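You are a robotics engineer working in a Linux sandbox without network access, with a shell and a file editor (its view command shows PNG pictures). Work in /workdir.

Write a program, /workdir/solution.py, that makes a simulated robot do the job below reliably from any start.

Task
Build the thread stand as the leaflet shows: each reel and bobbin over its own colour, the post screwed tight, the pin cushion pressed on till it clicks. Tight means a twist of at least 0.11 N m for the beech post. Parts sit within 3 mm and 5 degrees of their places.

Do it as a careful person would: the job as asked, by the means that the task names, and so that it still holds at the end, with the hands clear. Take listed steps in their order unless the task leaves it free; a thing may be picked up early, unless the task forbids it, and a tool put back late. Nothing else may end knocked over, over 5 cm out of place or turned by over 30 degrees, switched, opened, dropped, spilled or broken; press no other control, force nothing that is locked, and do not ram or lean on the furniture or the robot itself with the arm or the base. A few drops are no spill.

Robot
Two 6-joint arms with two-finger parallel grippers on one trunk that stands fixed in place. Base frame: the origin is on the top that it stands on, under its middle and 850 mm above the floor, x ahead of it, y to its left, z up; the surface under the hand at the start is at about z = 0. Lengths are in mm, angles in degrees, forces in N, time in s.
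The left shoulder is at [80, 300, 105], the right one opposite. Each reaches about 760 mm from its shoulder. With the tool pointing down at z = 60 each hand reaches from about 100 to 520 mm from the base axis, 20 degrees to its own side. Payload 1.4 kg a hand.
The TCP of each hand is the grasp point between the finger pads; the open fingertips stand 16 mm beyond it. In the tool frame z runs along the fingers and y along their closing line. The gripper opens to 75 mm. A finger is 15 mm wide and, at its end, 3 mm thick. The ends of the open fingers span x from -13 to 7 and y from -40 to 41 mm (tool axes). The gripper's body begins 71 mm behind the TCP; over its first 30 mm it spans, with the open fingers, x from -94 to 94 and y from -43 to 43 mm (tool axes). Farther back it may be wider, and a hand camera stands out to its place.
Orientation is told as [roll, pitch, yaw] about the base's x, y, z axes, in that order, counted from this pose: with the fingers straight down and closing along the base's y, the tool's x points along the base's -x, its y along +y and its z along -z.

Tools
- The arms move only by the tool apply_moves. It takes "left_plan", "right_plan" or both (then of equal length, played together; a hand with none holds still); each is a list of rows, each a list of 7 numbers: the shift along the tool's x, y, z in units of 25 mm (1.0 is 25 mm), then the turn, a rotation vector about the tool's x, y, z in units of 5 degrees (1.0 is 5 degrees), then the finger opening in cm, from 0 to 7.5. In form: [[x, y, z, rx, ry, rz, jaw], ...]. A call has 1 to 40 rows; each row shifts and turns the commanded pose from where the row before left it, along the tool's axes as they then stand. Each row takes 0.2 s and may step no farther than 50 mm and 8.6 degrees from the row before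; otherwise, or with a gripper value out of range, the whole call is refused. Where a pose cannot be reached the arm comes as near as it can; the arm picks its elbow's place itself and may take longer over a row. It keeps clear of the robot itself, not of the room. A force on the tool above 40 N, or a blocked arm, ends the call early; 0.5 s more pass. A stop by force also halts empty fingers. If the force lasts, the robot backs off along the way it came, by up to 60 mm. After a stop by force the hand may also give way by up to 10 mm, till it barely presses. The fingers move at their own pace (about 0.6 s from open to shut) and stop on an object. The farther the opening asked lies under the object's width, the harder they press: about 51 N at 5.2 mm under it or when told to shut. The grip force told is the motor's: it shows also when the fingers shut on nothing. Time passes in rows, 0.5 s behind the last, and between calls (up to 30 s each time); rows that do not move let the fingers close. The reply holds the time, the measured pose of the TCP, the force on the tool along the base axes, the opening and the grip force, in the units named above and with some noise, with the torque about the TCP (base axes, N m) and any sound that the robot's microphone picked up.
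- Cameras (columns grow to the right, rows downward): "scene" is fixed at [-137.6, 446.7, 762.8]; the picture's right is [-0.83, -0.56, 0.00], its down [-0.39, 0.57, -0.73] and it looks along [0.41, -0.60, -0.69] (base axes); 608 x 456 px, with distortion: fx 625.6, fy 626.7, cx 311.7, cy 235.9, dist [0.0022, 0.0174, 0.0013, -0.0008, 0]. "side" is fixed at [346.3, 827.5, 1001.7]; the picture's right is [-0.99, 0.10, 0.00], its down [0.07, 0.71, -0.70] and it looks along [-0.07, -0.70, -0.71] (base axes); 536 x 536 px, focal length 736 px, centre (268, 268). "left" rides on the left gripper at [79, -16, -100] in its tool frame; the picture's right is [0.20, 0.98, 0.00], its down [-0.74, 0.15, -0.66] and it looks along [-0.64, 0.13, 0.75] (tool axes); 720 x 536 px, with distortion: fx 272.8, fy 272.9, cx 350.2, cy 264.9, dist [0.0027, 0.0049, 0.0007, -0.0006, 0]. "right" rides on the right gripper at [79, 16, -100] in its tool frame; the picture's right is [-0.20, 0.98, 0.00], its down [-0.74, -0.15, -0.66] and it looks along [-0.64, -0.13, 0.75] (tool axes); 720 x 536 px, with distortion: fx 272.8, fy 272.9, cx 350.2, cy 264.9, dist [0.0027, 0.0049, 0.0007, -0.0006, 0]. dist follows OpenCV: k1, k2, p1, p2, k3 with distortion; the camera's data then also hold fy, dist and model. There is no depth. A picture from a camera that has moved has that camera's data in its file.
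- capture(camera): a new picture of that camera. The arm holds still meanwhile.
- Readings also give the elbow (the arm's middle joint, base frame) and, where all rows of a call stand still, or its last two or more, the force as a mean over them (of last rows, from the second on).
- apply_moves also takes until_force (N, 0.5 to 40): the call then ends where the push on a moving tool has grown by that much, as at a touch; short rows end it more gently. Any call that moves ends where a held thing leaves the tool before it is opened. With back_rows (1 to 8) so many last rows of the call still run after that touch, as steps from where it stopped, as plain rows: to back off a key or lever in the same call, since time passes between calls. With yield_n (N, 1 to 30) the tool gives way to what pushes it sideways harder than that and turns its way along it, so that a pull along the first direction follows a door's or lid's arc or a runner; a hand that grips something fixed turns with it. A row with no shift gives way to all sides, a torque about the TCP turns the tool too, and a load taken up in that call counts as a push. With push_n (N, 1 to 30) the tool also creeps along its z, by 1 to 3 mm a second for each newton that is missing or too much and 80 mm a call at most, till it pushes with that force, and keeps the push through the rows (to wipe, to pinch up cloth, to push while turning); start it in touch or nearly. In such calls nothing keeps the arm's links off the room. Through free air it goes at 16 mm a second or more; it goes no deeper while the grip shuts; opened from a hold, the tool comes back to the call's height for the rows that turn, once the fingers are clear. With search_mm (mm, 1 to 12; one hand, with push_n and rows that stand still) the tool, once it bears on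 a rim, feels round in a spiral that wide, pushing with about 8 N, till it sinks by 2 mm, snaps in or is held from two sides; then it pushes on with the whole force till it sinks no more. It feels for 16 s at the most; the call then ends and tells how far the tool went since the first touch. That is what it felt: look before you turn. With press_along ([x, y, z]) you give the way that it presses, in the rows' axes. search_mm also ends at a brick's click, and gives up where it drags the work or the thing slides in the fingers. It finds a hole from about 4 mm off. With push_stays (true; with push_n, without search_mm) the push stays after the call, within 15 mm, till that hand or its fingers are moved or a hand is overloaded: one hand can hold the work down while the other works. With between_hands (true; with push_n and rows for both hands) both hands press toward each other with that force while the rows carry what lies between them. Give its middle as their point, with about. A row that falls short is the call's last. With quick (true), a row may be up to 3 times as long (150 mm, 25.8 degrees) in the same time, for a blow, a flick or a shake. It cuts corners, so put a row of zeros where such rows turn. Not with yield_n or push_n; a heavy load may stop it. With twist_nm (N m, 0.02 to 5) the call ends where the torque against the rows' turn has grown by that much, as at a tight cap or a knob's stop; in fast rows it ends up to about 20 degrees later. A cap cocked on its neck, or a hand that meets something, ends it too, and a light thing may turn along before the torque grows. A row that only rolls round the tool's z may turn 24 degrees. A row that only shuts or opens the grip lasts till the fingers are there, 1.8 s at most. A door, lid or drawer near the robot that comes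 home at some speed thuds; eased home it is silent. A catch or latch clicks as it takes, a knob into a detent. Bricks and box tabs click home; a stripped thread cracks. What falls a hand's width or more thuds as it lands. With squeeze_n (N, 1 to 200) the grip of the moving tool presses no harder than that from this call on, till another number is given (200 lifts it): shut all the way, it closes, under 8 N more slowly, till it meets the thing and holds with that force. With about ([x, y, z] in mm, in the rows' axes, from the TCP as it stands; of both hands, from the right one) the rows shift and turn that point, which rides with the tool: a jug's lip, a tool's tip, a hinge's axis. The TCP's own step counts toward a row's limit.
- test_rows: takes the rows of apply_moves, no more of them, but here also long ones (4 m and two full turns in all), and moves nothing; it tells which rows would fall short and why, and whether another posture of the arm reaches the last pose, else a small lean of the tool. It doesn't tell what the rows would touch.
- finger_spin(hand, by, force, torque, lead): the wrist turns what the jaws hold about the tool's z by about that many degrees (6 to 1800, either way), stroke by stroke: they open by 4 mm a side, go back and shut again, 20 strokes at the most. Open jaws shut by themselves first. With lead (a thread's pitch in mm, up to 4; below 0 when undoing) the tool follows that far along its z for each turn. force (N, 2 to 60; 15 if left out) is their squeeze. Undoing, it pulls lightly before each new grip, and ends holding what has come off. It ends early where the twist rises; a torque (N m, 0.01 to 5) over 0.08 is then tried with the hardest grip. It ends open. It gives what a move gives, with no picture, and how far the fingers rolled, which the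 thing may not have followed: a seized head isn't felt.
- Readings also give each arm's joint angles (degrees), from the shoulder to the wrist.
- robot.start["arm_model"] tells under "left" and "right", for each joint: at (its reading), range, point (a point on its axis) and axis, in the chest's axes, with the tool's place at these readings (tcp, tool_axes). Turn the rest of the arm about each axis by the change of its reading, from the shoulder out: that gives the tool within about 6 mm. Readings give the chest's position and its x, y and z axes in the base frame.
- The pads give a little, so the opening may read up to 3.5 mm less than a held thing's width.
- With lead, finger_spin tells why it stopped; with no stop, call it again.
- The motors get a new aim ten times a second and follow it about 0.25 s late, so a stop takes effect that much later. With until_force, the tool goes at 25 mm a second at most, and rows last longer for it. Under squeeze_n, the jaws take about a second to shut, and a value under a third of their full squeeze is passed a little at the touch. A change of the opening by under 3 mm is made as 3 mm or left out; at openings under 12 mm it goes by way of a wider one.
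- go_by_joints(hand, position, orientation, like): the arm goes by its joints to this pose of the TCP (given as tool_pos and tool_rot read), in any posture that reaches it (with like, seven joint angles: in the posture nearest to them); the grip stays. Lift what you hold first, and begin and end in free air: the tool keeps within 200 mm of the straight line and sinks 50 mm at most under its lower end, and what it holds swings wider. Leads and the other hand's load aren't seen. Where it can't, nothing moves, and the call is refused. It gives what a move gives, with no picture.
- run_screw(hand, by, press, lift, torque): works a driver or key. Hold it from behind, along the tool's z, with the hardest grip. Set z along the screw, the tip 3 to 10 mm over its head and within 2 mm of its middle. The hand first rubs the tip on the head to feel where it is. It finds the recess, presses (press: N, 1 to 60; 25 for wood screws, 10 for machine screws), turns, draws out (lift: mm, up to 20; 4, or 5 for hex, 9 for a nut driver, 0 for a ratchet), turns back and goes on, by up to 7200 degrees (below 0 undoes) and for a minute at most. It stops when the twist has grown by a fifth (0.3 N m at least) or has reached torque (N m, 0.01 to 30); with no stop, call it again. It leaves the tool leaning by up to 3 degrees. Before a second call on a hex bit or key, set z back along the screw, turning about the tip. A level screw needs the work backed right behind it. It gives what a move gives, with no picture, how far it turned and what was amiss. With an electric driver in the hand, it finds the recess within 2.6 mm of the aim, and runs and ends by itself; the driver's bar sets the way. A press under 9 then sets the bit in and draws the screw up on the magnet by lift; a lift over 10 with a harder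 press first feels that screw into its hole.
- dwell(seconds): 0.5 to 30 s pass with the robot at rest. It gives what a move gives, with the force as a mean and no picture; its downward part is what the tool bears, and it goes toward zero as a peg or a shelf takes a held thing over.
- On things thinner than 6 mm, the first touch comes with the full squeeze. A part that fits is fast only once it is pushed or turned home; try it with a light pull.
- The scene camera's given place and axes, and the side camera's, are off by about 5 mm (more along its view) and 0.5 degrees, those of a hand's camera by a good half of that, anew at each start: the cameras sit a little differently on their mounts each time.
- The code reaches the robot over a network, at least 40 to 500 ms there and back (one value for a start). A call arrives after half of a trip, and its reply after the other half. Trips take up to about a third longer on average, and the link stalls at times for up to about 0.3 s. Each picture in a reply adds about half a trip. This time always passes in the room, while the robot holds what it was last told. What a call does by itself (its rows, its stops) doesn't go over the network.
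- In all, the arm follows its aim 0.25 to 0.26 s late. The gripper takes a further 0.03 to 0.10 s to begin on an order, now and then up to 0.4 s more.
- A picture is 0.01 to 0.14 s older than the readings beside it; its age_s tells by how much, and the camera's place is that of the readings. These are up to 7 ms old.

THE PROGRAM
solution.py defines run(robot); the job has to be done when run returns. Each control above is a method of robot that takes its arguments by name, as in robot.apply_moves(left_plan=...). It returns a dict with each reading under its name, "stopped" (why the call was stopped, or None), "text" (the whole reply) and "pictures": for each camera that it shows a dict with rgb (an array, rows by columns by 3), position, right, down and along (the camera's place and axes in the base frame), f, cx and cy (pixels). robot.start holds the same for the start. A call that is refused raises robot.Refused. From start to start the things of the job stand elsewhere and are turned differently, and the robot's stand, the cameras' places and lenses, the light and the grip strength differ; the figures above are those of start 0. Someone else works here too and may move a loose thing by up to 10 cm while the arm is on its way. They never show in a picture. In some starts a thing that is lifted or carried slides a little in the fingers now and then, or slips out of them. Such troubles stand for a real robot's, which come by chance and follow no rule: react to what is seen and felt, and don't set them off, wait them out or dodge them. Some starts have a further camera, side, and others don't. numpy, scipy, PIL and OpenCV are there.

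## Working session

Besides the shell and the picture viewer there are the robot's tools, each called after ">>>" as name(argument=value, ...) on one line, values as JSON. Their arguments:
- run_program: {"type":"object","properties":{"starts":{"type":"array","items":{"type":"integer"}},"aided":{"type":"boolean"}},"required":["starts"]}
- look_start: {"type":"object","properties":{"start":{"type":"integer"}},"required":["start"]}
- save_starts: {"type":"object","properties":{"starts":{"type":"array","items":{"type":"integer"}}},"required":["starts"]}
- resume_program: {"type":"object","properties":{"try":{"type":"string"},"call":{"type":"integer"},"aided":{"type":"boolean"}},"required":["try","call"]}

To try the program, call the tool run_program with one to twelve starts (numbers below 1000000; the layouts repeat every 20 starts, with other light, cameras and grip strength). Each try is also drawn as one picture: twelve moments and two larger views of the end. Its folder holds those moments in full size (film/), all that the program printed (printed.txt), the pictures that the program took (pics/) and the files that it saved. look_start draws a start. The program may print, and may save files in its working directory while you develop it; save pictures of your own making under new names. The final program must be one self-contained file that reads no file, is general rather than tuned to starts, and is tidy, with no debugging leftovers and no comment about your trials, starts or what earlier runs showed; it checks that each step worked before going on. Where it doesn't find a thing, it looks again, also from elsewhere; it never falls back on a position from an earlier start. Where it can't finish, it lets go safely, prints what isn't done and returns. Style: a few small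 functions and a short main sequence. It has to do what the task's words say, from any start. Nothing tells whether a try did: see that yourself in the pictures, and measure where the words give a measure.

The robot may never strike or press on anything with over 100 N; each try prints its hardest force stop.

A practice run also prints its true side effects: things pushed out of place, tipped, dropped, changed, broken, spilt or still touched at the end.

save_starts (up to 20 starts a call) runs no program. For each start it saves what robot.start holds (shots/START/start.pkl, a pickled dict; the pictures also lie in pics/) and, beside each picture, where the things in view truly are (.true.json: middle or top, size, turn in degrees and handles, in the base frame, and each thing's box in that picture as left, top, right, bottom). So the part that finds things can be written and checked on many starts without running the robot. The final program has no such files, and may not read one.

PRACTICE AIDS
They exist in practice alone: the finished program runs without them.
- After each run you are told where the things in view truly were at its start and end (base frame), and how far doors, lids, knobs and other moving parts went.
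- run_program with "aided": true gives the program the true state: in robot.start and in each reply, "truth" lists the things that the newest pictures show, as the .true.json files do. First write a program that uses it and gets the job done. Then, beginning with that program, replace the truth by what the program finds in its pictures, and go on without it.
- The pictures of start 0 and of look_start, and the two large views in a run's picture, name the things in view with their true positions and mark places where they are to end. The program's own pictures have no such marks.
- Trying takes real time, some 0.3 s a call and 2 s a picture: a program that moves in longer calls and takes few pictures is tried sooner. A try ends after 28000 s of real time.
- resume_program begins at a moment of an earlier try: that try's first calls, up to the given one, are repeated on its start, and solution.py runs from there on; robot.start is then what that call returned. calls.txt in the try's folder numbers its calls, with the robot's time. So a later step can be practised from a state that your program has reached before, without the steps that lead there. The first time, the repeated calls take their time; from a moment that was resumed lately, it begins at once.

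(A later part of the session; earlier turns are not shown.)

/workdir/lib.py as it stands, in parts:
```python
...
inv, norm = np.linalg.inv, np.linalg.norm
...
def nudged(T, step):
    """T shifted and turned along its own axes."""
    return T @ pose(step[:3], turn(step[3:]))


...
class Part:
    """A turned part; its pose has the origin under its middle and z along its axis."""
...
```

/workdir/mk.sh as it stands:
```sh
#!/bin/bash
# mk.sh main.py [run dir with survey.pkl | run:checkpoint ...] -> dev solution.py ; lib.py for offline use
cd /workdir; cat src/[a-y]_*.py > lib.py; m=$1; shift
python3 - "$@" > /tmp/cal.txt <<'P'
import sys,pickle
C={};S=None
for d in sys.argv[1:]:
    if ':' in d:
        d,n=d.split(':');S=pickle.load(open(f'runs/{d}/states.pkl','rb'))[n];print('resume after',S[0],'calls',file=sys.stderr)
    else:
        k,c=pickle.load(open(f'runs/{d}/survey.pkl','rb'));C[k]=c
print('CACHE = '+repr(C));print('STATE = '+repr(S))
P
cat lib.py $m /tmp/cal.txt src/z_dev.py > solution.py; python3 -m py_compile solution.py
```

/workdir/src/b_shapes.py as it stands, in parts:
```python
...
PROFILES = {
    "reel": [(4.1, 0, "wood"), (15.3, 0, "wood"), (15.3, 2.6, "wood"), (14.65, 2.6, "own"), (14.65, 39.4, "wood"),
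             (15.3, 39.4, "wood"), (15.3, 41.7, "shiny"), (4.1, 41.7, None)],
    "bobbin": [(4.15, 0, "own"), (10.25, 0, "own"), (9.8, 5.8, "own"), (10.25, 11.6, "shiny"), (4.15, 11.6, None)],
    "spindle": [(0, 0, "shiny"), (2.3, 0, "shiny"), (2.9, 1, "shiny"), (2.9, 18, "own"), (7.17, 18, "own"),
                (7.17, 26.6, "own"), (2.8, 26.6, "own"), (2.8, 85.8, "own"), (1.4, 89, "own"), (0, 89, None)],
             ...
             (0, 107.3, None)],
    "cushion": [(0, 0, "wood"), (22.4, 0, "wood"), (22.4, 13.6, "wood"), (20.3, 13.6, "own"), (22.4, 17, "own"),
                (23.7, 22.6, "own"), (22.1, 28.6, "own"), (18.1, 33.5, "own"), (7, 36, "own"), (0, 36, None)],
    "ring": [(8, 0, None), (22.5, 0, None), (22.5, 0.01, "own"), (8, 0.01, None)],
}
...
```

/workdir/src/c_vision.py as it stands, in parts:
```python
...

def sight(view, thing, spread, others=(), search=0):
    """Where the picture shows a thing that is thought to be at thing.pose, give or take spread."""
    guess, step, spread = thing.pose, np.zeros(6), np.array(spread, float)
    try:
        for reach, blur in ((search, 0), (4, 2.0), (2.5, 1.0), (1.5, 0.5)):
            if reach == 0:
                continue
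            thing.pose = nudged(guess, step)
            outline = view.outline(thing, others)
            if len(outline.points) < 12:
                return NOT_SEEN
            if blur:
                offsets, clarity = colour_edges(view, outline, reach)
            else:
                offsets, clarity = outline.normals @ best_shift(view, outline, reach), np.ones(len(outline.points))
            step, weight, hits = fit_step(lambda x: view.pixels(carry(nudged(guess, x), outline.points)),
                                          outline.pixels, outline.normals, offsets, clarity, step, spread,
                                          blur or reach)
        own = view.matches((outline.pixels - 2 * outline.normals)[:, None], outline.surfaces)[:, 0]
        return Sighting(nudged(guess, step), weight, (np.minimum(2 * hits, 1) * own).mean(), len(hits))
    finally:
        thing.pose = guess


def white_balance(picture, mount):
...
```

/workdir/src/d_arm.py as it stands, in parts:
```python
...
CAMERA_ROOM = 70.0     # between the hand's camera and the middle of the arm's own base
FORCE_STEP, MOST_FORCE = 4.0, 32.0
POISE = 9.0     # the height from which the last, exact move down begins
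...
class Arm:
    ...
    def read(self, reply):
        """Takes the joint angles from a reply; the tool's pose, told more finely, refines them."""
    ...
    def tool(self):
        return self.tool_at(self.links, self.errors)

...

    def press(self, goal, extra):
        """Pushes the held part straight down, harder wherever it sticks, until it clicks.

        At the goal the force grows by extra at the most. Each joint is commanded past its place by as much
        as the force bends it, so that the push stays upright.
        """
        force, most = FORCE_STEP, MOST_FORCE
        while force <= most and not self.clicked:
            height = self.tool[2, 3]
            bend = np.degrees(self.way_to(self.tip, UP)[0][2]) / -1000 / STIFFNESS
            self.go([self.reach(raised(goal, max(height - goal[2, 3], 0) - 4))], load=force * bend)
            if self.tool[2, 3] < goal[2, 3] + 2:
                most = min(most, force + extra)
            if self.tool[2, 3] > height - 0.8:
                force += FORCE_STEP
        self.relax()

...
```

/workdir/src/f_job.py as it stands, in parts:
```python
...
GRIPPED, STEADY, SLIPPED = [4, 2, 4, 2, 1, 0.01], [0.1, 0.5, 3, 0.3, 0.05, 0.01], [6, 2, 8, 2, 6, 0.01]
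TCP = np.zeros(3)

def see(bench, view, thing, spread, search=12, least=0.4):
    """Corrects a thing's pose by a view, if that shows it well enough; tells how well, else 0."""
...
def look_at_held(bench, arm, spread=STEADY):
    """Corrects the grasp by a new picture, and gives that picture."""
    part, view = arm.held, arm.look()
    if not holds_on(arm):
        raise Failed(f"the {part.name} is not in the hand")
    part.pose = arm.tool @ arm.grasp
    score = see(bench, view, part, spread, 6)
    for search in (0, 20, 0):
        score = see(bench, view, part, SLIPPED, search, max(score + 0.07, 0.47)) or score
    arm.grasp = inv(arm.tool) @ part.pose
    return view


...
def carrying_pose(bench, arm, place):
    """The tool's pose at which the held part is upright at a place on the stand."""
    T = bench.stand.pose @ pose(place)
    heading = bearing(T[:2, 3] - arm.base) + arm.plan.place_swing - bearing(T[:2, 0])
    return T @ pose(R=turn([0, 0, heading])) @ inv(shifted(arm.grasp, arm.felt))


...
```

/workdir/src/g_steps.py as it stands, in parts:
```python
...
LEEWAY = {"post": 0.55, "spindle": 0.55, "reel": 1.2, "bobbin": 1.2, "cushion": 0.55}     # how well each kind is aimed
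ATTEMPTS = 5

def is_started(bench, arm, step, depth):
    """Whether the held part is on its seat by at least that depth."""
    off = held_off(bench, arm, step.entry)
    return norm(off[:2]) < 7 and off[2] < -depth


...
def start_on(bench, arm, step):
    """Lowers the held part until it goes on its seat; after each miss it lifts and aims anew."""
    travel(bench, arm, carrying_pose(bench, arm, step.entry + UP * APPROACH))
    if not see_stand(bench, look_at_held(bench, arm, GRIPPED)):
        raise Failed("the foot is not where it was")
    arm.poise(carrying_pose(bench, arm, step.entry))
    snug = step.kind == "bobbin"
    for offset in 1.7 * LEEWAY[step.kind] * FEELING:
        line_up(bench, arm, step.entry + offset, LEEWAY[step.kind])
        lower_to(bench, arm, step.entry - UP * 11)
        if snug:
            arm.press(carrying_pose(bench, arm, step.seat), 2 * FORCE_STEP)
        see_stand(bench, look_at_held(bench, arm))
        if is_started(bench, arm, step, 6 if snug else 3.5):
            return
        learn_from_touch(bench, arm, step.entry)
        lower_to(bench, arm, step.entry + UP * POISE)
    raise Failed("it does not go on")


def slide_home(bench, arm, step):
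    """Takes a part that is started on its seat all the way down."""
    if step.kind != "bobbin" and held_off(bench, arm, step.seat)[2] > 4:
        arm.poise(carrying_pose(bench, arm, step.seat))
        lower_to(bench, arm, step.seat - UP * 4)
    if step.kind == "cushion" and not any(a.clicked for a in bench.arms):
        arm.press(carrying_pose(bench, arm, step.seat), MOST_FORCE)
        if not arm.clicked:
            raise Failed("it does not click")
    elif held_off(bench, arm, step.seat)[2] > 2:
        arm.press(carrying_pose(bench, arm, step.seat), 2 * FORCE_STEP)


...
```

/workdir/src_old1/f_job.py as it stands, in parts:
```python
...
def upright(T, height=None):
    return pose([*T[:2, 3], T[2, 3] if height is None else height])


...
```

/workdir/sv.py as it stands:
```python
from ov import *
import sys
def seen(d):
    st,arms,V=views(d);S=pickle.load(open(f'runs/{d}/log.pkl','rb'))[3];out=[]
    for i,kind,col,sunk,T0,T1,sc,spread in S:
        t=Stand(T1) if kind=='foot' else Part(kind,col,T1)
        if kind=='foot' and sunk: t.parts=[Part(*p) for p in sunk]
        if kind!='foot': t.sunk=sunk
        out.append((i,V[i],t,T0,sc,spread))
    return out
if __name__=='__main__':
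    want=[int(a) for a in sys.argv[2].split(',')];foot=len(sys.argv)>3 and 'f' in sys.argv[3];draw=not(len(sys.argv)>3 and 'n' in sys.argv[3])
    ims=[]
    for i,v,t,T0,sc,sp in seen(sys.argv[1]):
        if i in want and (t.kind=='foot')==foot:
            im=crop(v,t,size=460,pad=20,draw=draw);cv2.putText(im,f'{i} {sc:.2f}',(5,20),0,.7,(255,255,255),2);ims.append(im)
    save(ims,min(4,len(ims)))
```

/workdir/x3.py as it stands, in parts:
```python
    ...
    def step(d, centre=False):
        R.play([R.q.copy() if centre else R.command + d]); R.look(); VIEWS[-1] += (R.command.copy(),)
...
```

```bash
cd /workdir; cp -r src src_old5; python3 - <<'E'
import re
def sub(f,a,b):
    s=open(f).read();assert s.count(a)==1,(f,a,s.count(a));open(f,'w').write(s.replace(a,b))
sub('src/d_arm.py','''    def press(self, goal, extra):
        """Pushes the held part straight down, harder wherever it sticks, until it clicks.

        At the goal the force grows by extra at the most. Each joint is commanded past its place by as much
        as the force bends it, so that the push stays upright.
        """
        force, most = FORCE_STEP, MOST_FORCE
''','''    def press(self, goal, most):
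        """Pushes the held part straight down, harder wherever it sticks, until it clicks or the force is used up.

        Each joint is commanded past its place by as much as the force bends it, so that the push stays upright.
        """
        force = FORCE_STEP
''')
sub('src/d_arm.py','''            if self.tool[2, 3] < goal[2, 3] + 2:
                most = min(most, force + extra)
''','')
sub('src/d_arm.py','FORCE_STEP, MOST_FORCE = 4.0, 32.0','FORCE_STEP = 4.0')
sub('src/g_steps.py','ATTEMPTS = 5','TRIAL_FORCE, SEATING_FORCE, CLICK_FORCE = 16.0, 24.0, 32.0\nATTEMPTS = 5')
sub('src/g_steps.py','norm(off[:2]) < 7','norm(off[:2]) < 11')
sub('src/g_steps.py','''            arm.press(carrying_pose(bench, arm, step.seat), 2 * FORCE_STEP)
        see_stand''','''            arm.press(carrying_pose(bench, arm, step.seat), TRIAL_FORCE)
        see_stand''')
sub('src/g_steps.py','step.seat), MOST_FORCE)','step.seat), CLICK_FORCE)')
sub('src/g_steps.py','step.seat), 2 * FORCE_STEP)','step.seat), SEATING_FORCE)')
sub('src/f_job.py','''    part.pose = arm.tool @ arm.grasp
    score = see(bench, view, part, spread, 6)
    for search in (0, 20, 0):
        score = see(bench, view, part, SLIPPED, search, max(score + 0.07, 0.47)) or score
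''','''    thought = part.pose = arm.tool @ arm.grasp
    score = see(bench, view, part, spread, 6)
    for slide in SLIDES if score < 0.75 else ():
        slid = Part(part.kind, part.colour, nudged(thought, [0, 0, -slide, 0, 0, 0]), part.sunk)
        better = see(bench, view, slid, GRIPPED, 6, max(score + 0.1, 0.55))
        if better:
            score, part.pose = better, slid.pose
    for search in (0, 20, 0):
        score = see(bench, view, part, SLIPPED, search, max(score + 0.07, 0.47)) or score
''')
E
grep -n "def see" -A9 src/f_job.py
```

```text
119:def see(bench, view, thing, spread, search=12, least=0.4):
120-    """Corrects a thing's pose by a view, if that shows it well enough; tells how well, else 0."""
121-    seen = sight(view, thing, spread, [t for t in [bench.stand, *bench.parts] if t is not thing], search)
122-    if seen.score <= least:
123-        return 0.0
124-    thing.pose = seen.pose
125-    return seen.score
126-
127-
128:def see_stand(bench, view):
129-    return see(bench, view, bench.stand, [3, 3, 2, 1, 1, 1])
130-
131-
132-def holds_on(arm):
133-    return arm.opening > HOLDS[arm.held.kind][1] - 4.5
134-
135-
136-def look_at_held(bench, arm, spread=STEADY):
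137-    """Corrects the grasp by a new picture, and gives that picture."""
```

```bash
cd /workdir; python3 - <<'E'
def sub(f,a,b):
    s=open(f).read();assert s.count(a)==1,(f,a,s.count(a));open(f,'w').write(s.replace(a,b))
sub('src/f_job.py','''        slid = Part(part.kind, part.colour, nudged(thought, [0, 0, -slide, 0, 0, 0]), part.sunk)
        better = see(bench, view, slid, GRIPPED, 6, max(score + 0.1, 0.55))
        if better:
            score, part.pose = better, slid.pose
''','''        slid = nudged(thought, [0, 0, -slide, 0, 0, 0])
        score = see(bench, view, part, GRIPPED, 6, max(score + 0.1, 0.55), slid) or score
''')
sub('src/f_job.py','''def see(bench, view, thing, spread, search=12, least=0.4):
    """Corrects a thing's pose by a view, if that shows it well enough; tells how well, else 0."""
    seen = sight(view, thing, spread, [t for t in [bench.stand, *bench.parts] if t is not thing], search)
''','''def see(bench, view, thing, spread, search=12, least=0.4, guess=None):
    """Corrects a thing's pose by a view, if that shows it well enough; tells how well, else 0."""
    seen = sight(view, thing, spread, [t for t in [bench.stand, *bench.parts] if t is not thing], search, guess)
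''')
sub('src/f_job.py','TCP = np.zeros(3)','SLIDES = (7, 14, 21, 28)    # guesses at how far it has slid down between the fingers\nTCP = np.zeros(3)')
sub('src/c_vision.py','''def sight(view, thing, spread, others=(), search=0):
    """Where the picture shows a thing that is thought to be at thing.pose, give or take spread."""
    guess, step, spread = thing.pose, np.zeros(6), np.array(spread, float)
''','''def sight(view, thing, spread, others=(), search=0, guess=None):
    """Where the picture shows a thing that is thought to be at its pose or the guess, give or take spread."""
    before, guess = thing.pose, thing.pose if guess is None else guess
    step, spread = np.zeros(6), np.array(spread, float)
''')
sub('src/c_vision.py','''        thing.pose = guess

''','''        thing.pose = before

''')
E
./mk.sh x0.py; python3 t14.py spindle 029_start12 | head -20; time python3 t14.py spindle,post,reel,bobbin,cushion 029_start{24,6,2}
```

```text
170 brass spindle [0.89, 0.0, 0.0, 0.0] [-0.  -0.2  0.6] lean 0.6 3
175 brass spindle [0.89, 0.0, 0.0, 0.0] [ 0.5 -0.6  0.8] lean 1.0 1
180 brass spindle [0.88, 0.0, 0.0, 0.0] [ 0.1 -0.   0.3] lean 1.1 1
182 brass spindle [0.58, 0.0, 0.0, 0.0, 0.0, 0.0, 0.0, 0.0] [ 0.  -0.7  1. ] lean 1.2 4
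204 brass spindle [0.77, 0.93, 0.0, 0.0] [-2.9 -0.3 -2. ] lean 3.0 2
212 brass spindle [0.81, 0.0, 0.0, 0.0] [-2.8 -1.1 -2. ] lean 1.2 0
220 brass spindle [0.81, 0.0, 0.0, 0.0] [-2.7 -0.8 -1.7] lean 1.3 0
222 brass spindle [0.9, 0.0, 0.0, 0.0] [-2.6 -0.1 -2. ] lean 0.9 2
242 brass spindle [0.66, 0.0, 0.0, 0.0, 0.0, 0.0, 0.0, 0.0] [-0.1 -0.1  1.6] lean 2.0 2
276 brass spindle [0.61, 0.0, 0.0, 0.0, 0.0, 0.0, 0.0, 0.0] [ 0.2 -0.7  0.8] lean 7.1 7
308 brass spindle [0.58, 0.0, 0.0, 0.0, 0.0, 0.0, 0.0, 0.0] [ 0.4 -0.8  1.2] lean 7.4 7
340 brass spindle [0.59, 0.0, 0.0, 0.0, 0.0, 0.0, 0.0, 0.0] [ 1.1 -0.9  1.1] lean 7.6 7
372 brass spindle [0.52, 0.64, 0.0, 0.0, 0.0, 0.0, 0.0, 0.0] [ 5.3 -0.8  0.5] lean 7.4 7
374 brass spindle [0.57, 0.82, 0.0, 0.0, 0.0, 0.0, 0.0, 0.0] [10.  -0.3  0.3] lean 7.4 7
407 brass spindle [0.62, 0.73, 0.0, 0.0, 0.0, 0.0, 0.0, 0.0] [14.  -0.6 -0.3] lean 7.7 7
439 brass spindle [0.8, 0.0, 0.0, 0.0] [13.3 -1.  -0.1] lean 8.2 7
471 brass spindle [0.69, 0.0, 0.0, 0.0, 0.0, 0.0, 0.0, 0.0] [12.8 -0.4 -0.2] lean 8.6 7
503 brass spindle [0.74, 0.0, 0.0, 0.0, 0.0, 0.0, 0.0, 0.0] [12.9 -0.5 -0.1] lean 8.8 7
505 brass spindle [0.87, 0.0, 0.0, 0.0] [13.7 -0.6  0.3] lean 8.3 7
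538 brass spindle [0.86, 0.0, 0.0, 0.0] [14.6  0.2  0.1] lean 8.8 7
029_start24 post 4 [-0.74  0.17 -0.77  0.73  0.82  0.  ] [0.16 0.46 0.4  0.45 0.05 0.  ]
029_start24 spindle 16 [-0.59  0.16 -0.06 -0.08  0.82  0.  ] [0.77 0.7  0.65 0.69 0.11 0.  ]
029_start24 reel 14 [-0.23  0.56 -0.11 -0.04  0.68  0.  ] [1.   0.98 0.4  0.42 0.04 0.  ]
029_start24 bobbin 12 [-0.78  0.76 -0.22 -0.82  0.74  0.5 ] [1.33 0.95 0.83 1.91 0.1  0.5 ]
029_start24 cushion 3 [ 2.01  0.81 -0.37  0.36  0.71  0.  ] [0.22 0.21 0.21 0.66 0.02 0.  ]
029_start6 post 4 [-0.07 -0.82 -0.36  0.31  0.91  0.  ] [0.15 0.24 0.28 0.38 0.03 0.  ]
029_start6 spindle 15 [ 0.25 -0.8  -0.14 -0.12  0.74  0.13] [1.02 0.5  0.51 1.2  0.11 0.34]
029_start6 reel 18 [ 1.7   0.25  0.24 -0.12  0.62  0.06] [0.49 0.37 0.37 0.47 0.06 0.23]
029_start6 bobbin 17 [  1.01  -0.02  -0.17 -17.73   0.51   0.24] [ 3.05  0.57  0.43 36.55  0.26  0.42]
029_start2 post 5 [-0.18  0.04 -0.06  0.43  0.85  0.  ] [0.22 0.37 0.34 0.38 0.03 0.  ]
029_start2 spindle 15 [1.08 0.59 1.15 0.06 0.74 0.  ] [3.2  1.55 2.9  0.57 0.23 0.  ]
029_start2 reel 17 [ 0.21  0.66 -0.75  0.11  0.74  0.  ] [2.56 2.72 1.82 0.4  0.04 0.  ]
029_start2 bobbin 18 [-1.21 -0.33 -0.02 -1.02  0.84  0.17] [2.34 3.2  2.42 1.93 0.06 0.37]
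029_start2 cushion 4 [ 1.5   0.86 -0.68  0.03  0.68  0.  ] [0.29 0.15 0.19 0.49 0.03 0.  ]
real	1m11.415s
user	1m10.756s
sys	0m0.734s
```

```bash
cd /workdir; python3 - <<'E'
def sub(f,a,b,n=1):
    s=open(f).read();assert s.count(a)==n,(f,a,s.count(a));open(f,'w').write(s.replace(a,b))
sub('src/f_job.py','for slide in SLIDES if score < 0.75 else ():','for slide in SLIDES if spread is GRIPPED and score < 0.75 else ():')
E
./mk.sh x0.py; for r in 029_start{1,2,3,24,5,6,7,8,9,10,11,12} 023_start0; do (python3 t14.py spindle,post,reel,bobbin,cushion $r > /tmp/t14_$r.txt 2>&1 &) ; done; nproc; sleep 200; cat /tmp/t14_*.txt | grep -E "^0" | cut -c1-140; grep -hE "^[1-9]" /tmp/t14_*.txt | awk -F'[][]' '{n=split($2,a,","); if (n==8 && (a[2]>0||a[3]>0||a[4]>0||a[5]>0)) print}'
```

```text
2
```

```bash
sleep 120; pgrep -f t14.py | wc -l; cd /workdir; cat /tmp/t14_*.txt | grep -E "^0" | cut -c1-140; grep -HE "^[1-9]" /tmp/t14_*.txt | awk -F'[][]' '{n=split($2,a,","); if (n==8 && (a[2]>0||a[3]>0||a[4]>0||a[5]>0)) print}'
```

```text
10
```

```bash
while pgrep -f t14.py >/dev/null; do sleep 5; done; cd /workdir; cat /tmp/t14_*.txt | grep -E "^0" | cut -c1-140; grep -HE "^[1-9]" /tmp/t14_*.txt | awk -F'[][]' '{n=split($2,a,","); if (n==8 && (a[2]>0||a[3]>0||a[4]>0||a[5]>0)) print}'
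```

```text
023_start0 post 4 [-0.28 -0.42  0.09  0.39  0.89  0.  ] [0.16 0.33 0.5  0.19 0.03 0.  ]
023_start0 spindle 15 [-0.9   0.09  0.59  0.    0.79  0.13] [0.91 0.38 1.53 0.53 0.14 0.34]
023_start0 reel 22 [1.17 0.17 0.43 0.   0.59 0.  ] [0.32 0.2  0.27 0.29 0.01 0.  ]
029_start1 post 4 [-0.67  0.09 -0.3   1.    0.9   0.  ] [0.35 0.34 0.23 0.19 0.03 0.  ]
029_start1 spindle 18 [ 0.53  0.06 -0.11 -0.11  0.78  0.11] [1.35 0.36 0.54 1.   0.12 0.31]
029_start1 reel 13 [ 0.24  0.47  0.   -0.02  0.71  0.  ] [0.41 0.31 0.55 0.45 0.08 0.  ]
029_start1 bobbin 13 [ 0.    0.36 -0.23 -0.22  0.8   0.31] [0.65 0.29 0.24 1.69 0.09 0.46]
029_start1 cushion 3 [ 1.71  0.59 -0.63 -0.11  0.68  0.  ] [0.45 0.35 0.24 0.61 0.02 0.  ]
029_start24 post 4 [-0.74  0.17 -0.77  0.73  0.82  0.  ] [0.16 0.46 0.4  0.45 0.05 0.  ]
029_start24 spindle 16 [-0.59  0.16 -0.06 -0.08  0.82  0.  ] [0.77 0.7  0.65 0.69 0.11 0.  ]
029_start24 reel 14 [-0.23  0.56 -0.11 -0.04  0.68  0.  ] [1.   0.98 0.4  0.42 0.04 0.  ]
029_start24 bobbin 12 [-0.78  0.76 -0.22 -0.82  0.74  0.5 ] [1.33 0.95 0.83 1.91 0.1  0.5 ]
029_start24 cushion 3 [ 2.01  0.81 -0.37  0.36  0.71  0.  ] [0.22 0.21 0.21 0.66 0.02 0.  ]
029_start3 post 5 [-0.17  0.13 -0.23  0.31  0.88  0.  ] [0.06 0.4  0.4  0.51 0.02 0.  ]
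029_start3 spindle 16 [-0.21 -0.22 -0.28 -0.06  0.8   0.06] [0.88 0.35 0.41 1.08 0.13 0.24]
029_start3 reel 26 [1.39 0.28 0.31 0.02 0.65 0.04] [0.96 0.41 0.38 0.29 0.07 0.19]
029_start3 bobbin 14 [ 1.43 -0.25  0.08 -0.11  0.67  0.29] [0.73 0.35 0.38 1.56 0.1  0.45]
029_start3 cushion 3 [ 2.34  0.45 -0.44  0.09  0.64  0.  ] [0.09 0.42 0.24 0.53 0.03 0.  ]
029_start6 post 4 [-0.07 -0.82 -0.36  0.31  0.91  0.  ] [0.15 0.24 0.28 0.38 0.03 0.  ]
029_start6 spindle 15 [ 0.25 -0.8  -0.14 -0.12  0.74  0.13] [1.02 0.5  0.51 1.2  0.11 0.34]
029_start6 reel 18 [ 1.7   0.25  0.24 -0.12  0.62  0.06] [0.49 0.37 0.37 0.47 0.06 0.23]
029_start6 bobbin 17 [  1.01  -0.02  -0.17 -17.73   0.51   0.24] [ 3.05  0.57  0.43 36.55  0.26  0.42]
029_start8 post 3 [-0.76 -0.37 -0.51  0.48  0.84  0.  ] [0.47 0.1  0.23 0.67 0.08 0.  ]
029_start8 spindle 19 [ 0.42 -0.29 -0.65 -0.01  0.74  0.05] [0.86 0.45 0.48 0.58 0.12 0.22]
029_start8 reel 15 [1.36 0.74 0.25 0.06 0.69 0.07] [0.74 0.73 0.68 0.69 0.03 0.25]
029_start8 bobbin 13 [ 0.65  0.31 -0.22 -0.31  0.74  0.23] [0.65 0.67 0.66 1.65 0.08 0.42]
029_start8 cushion 3 [ 2.06  0.99 -0.84  0.27  0.65  0.  ] [0.48 0.15 0.31 0.46 0.04 0.  ]
```

```bash
cd /workdir; free -g | head -2; cat > ms.py <<'E'
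import sys,re
for d in sys.argv[1:]:
    out=[];cur=None
    for l in open(f'runs/{d}/dev.txt'):
        w=l.split()
        if w[1]=='==':
            k=[x for x in ('post','spindle','reel','bobbin','cushion') if x in w][0];cur=[k[:2],0,int(w[0]),0];out.append(cur)
        elif cur and w[1]=='lined': cur[1]+=1
        if cur: cur[3]=int(w[0])-cur[2]
    print(d[4:].ljust(9),' '.join(f'{k}{"*"*(n-1) if n else "?"}{c}' for k,n,a,c in out))
E
python3 ms.py 029_start{1,2,3,24,5,6,7,8,9,10,11,12}; grep -h -A3 "== purple" runs/029*/dev.txt | grep -E "lined|lowered" | cut -c1-100
```

```text
               total        used        free      shared  buff/cache   available
Mem:               3           0           3           0           0           3
start1    po71 sp31 sp33 sp*67 sp37 re28 re34 re28 re34 bo?27 bo35 bo40 bo35 bo38 cu33
start2    po80 sp49 sp36 sp38 sp33 re?25 re27 re*49 re28 re33 bo*55 bo39 bo37 bo35 cu44
start3    po78 sp41 sp51 sp31 sp38 re34 re34 re***55 re*38 bo39 bo41 bo37 bo37 cu31
start24   po66 sp32 sp50 sp38 sp36 re30 re30 re28 re30 bo38 bo34 bo34 bo31 cu?27 cu31
start5    po94 sp42 sp35 sp*51 sp*52 re29 re33 re34 re32 bo39 bo38 bo34 bo42 cu31
start6    po71 sp47 sp31 sp52 sp43 re31 re30 re28 re**44 bo61 bo?14 bo39 bo36 bo**93 bo?27 bo?52 bo?2
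start7    po93 sp30 sp44 sp*61 sp45 re28 re34 re29 re32 bo36 bo39 bo33 bo40 cu36
start8    po64 sp32 sp38 sp*46 sp41 re30 re33 re28 re34 bo39 bo37 bo33 bo38 cu31
start9    po95 sp35 sp45 sp71 sp*55 re30 re37 re28 re*38 bo35 bo35 bo35 bo34 cu36
start10   po73 sp29 sp35 sp41 sp54 re?37 re27 re30 re32 re32 bo39 bo41 bo33 bo35 cu44
start11   po73 sp*73 sp51 sp44 sp38 re29 re30 re30 re28 bo37 bo35 bo37 bo40 cu34
start12   po99 sp36 sp40 sp****690 sp36 re32 re31 re30 re33 bo37 bo38 bo34 bo36 cu59
614  lined [-0.5 -0.5  7.7] lean 1.3 err (array([ 2.3,  1.1, -0.9]), 2)
615  lowered [  0.7   1.1 -10.9] [-1.1, -0.9, -0.5]
619  lined [-0.9 -0.4  7.3] lean 1.4 err (array([ 2.3, -0.2, -0.1]), 2)
620  lowered [  0.9   1.2 -10.8] [-1.0, -1.4, -0.8]
623  lined [-0.8 -0.6  6.6] lean 1.5 err (array([ 1.9,  0.6, -1.3]), 2)
624  lowered [ 1.3  0.8 -8.3] [-1.3, 0.0, 0.6]
1272  lined [-1.2  1.8 13.4] lean 1.9 err (array([ 1.5, -0.8, -0.6]), 2)
1273  lowered [ -0.1  -0.2 -10.3] [-1.0, 1.7, -0.6]
651  lined [-0.6 -0.3  6.2] lean 1.5 err (array([ 1.9,  0.8, -0.5]), 1)
652  lowered [  0.8   0.3 -11. ] [-1.0, -1.4, 1.1]
570  lined [-0.7 -0.8  6.3] lean 1.5 err (array([ 2.3,  0.7, -0.1]), 2)
571  lowered [  1.    0.4 -11.1] [-0.8, -0.5, 1.1]
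627  lined [-0.9 -0.7  6.9] lean 1.3 err (array([ 2.2,  0.6, -0.7]), 2)
628  lowered [  0.8   1.  -10.5] [-0.4, -1.0, -0.3]
627  lined [-0.5 -1.   7.3] lean 1.4 err (array([ 2.3,  0.5, -0.2]), 2)
628  lowered [  1.3   0.4 -11.4] [-0.2, -0.4, 0.3]
622  lined [-0.6 -0.8  7. ] lean 1.5 err (array([ 2.6,  0. , -0.3]), 2)
623  lowered [  1.    0.3 -11.4] [-1.5, -2.3, 1.8]
567  lined [-0.5 -0.9  6.7] lean 1.6 err (array([ 2.2,  1.2, -0.9]), 2)
568  lowered [  0.9   0.4 -11.9] [-1.9, -1.7, 0.2]
650  lined [-0.6 -0.7  6.3] lean 1.0 err (array([2.4, 0.1, 0. ]), 1)
651  lowered [  1.2   0.8 -10.5] [-0.8, -0.1, -1.0]
```

```bash
cd /workdir; python3 - <<'E'
def sub(f,a,b,n=1):
    s=open(f).read();assert s.count(a)==n,(f,a,s.count(a));open(f,'w').write(s.replace(a,b))
sub('src/b_shapes.py','''    "reel": [(4.1, 0, "wood"), (15.3, 0, "wood"), (15.3, 2.6, "wood"), (14.65, 2.6, "own"), (14.65, 39.4, "wood"),
             (15.3, 39.4, "wood"), (15.3, 41.7, "shiny"), (4.1, 41.7, None)],
    "bobbin": [(4.15, 0, "own"), (10.25, 0, "own"), (9.8, 5.8, "own"), (10.25, 11.6, "shiny"), (4.15, 11.6, None)],
''','''    "reel": [(4.1, 0, "wood"), (15.2, 0, "wood"), (15.2, 2.6, "wood"), (14.55, 2.6, "own"), (14.55, 39.4, "wood"),
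             (15.2, 39.4, "wood"), (15.2, 41.7, "shiny"), (4.1, 41.7, None)],
    "bobbin": [(4.15, 0, "own"), (10.2, 0, "own"), (9.75, 5.8, "own"), (10.2, 11.6, "shiny"), (4.15, 11.6, None)],
''')
sub('src/b_shapes.py','''    "cushion": [(0, 0, "wood"), (22.4, 0, "wood"), (22.4, 13.6, "wood"), (20.3, 13.6, "own"), (22.4, 17, "own"),
                (23.7, 22.6, "own"), (22.1, 28.6, "own"), (18.1, 33.5, "own"), (7, 36, "own"), (0, 36, None)],
''','''    "cushion": [(0, 0, "wood"), (22.1, 0, "wood"), (22.1, 13.6, "wood"), (20, 13.6, "own"), (22.1, 17, "own"),
                (23.4, 22.6, "own"), (21.8, 28.6, "own"), (17.8, 33.5, "own"), (7, 36, "own"), (0, 36, None)],
''')
E
./mk.sh x0.py; (python3 t14.py reel,bobbin,cushion 029_start{1,3,5,6,7} > /tmp/a.txt &) ; python3 t14.py reel,bobbin,cushion 029_start{24,8,9,10,11} > /tmp/b.txt; sleep 20; cat /tmp/a.txt /tmp/b.txt | sort -k2,2 | cut -c1-140
```

```text
029_start1 bobbin 13 [-0.32  0.36 -0.24 -0.39  0.79  0.23] [0.68 0.29 0.23 1.58 0.09 0.42]
029_start10 bobbin 14 [ 0.68  0.63 -0.01  0.03  0.78  0.36] [0.95 0.74 0.66 1.28 0.09 0.48]
029_start11 bobbin 14 [-0.43  0.27 -0.36 -0.9   0.8   0.21] [1.25 1.45 1.04 1.83 0.05 0.41]
029_start24 bobbin 12 [-1.17  0.78 -0.21 -0.79  0.72  0.25] [1.28 0.97 0.84 1.76 0.09 0.43]
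029_start3 bobbin 14 [ 0.92 -0.23  0.05  0.02  0.67  0.29] [0.63 0.36 0.35 1.69 0.09 0.45]
029_start5 bobbin 14 [ 0.31  0.89  0.09 -0.69  0.81  0.21] [0.43 0.98 0.7  1.79 0.08 0.41]
029_start6 bobbin 17 [  0.41  -0.01  -0.19 -17.65   0.52   0.24] [ 2.91  0.56  0.42 36.58  0.26  0.42]
029_start7 bobbin 14 [ 0.16 -0.04  0.53 -0.59  0.81  0.21] [0.59 0.55 0.53 1.42 0.09 0.41]
029_start8 bobbin 13 [ 0.45  0.28 -0.22  0.06  0.74  0.23] [0.61 0.69 0.68 1.16 0.1  0.42]
029_start9 bobbin 13 [ 0.64  0.15  0.29 -0.8   0.76  0.23] [0.58 0.36 0.43 1.77 0.07 0.42]
029_start1 cushion 3 [ 0.74  0.58 -0.69 -0.16  0.65  0.  ] [0.45 0.34 0.23 0.56 0.02 0.  ]
029_start10 cushion 5 [ 1.32  0.4  -0.09  0.01  0.67  0.  ] [0.32 0.39 0.2  0.35 0.03 0.  ]
029_start11 cushion 4 [ 1.01  0.76 -1.22  0.05  0.67  0.  ] [0.34 0.18 0.34 0.47 0.04 0.  ]
029_start24 cushion 3 [ 0.89  0.79 -0.42  0.32  0.7   0.  ] [0.22 0.23 0.21 0.58 0.03 0.  ]
029_start3 cushion 3 [ 1.14  0.48 -0.48  0.08  0.61  0.  ] [0.08 0.45 0.23 0.5  0.03 0.  ]
029_start5 cushion 3 [ 1.11  0.86 -0.51 -0.16  0.67  0.  ] [0.09 0.29 0.33 0.76 0.02 0.  ]
029_start7 cushion 4 [ 1.47  0.19 -0.3   0.12  0.66  0.  ] [0.09 0.16 0.15 0.49 0.02 0.  ]
029_start8 cushion 3 [ 0.81  1.01 -0.89  0.25  0.65  0.  ] [0.5  0.15 0.3  0.39 0.03 0.  ]
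029_start9 cushion 4 [ 1.15  0.47 -0.22 -0.14  0.68  0.  ] [0.11 0.28 0.15 0.3  0.02 0.  ]
029_start1 reel 13 [-0.24  0.49 -0.01 -0.01  0.71  0.  ] [0.41 0.3  0.56 0.54 0.08 0.  ]
029_start10 reel 13 [1.31 0.47 0.68 0.14 0.71 0.  ] [1.06 0.57 0.54 0.39 0.1  0.  ]
029_start11 reel 13 [-0.19  1.34  0.19 -0.01  0.74  0.  ] [1.37 0.78 0.36 0.41 0.06 0.  ]
029_start24 reel 14 [-0.72  0.59 -0.14 -0.08  0.69  0.  ] [0.93 0.98 0.4  0.44 0.04 0.  ]
029_start3 reel 26 [0.87 0.29 0.29 0.05 0.65 0.04] [0.98 0.41 0.38 0.36 0.06 0.19]
029_start5 reel 15 [ 0.68  1.09  0.51 -0.07  0.7   0.  ] [0.73 0.75 0.58 0.51 0.06 0.  ]
029_start6 reel 18 [ 1.25  0.25  0.22 -0.18  0.61  0.06] [0.51 0.37 0.36 0.71 0.06 0.23]
029_start7 reel 14 [0.78 0.24 0.47 0.05 0.73 0.  ] [0.34 0.48 0.43 0.58 0.06 0.  ]
029_start8 reel 15 [0.72 0.76 0.25 0.   0.66 0.  ] [0.89 0.72 0.7  0.75 0.04 0.  ]
029_start9 reel 16 [ 0.8   0.54  0.43 -0.05  0.69  0.  ] [0.65 0.39 0.41 0.37 0.06 0.  ]
```

```bash
cd /workdir; ./mk.sh x0.py; tail -3 solution.py | cut -c1-100
```

```text
            d = norm(np.array(t['centre'][:2]) - f['centre'][:2]) - (0 if k[0] in ('post', 'cushion'
            if abs(d) > 2 or abs(t['centre'][2] - want[k[0]]) > 1 or t['tilt'] > 3: bad.append((t['n
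    print('VERDICT', len(T), 'off:', bad, 'calls', len(tap.log), 'heard', [(i, o['heard']) for i, (n
```

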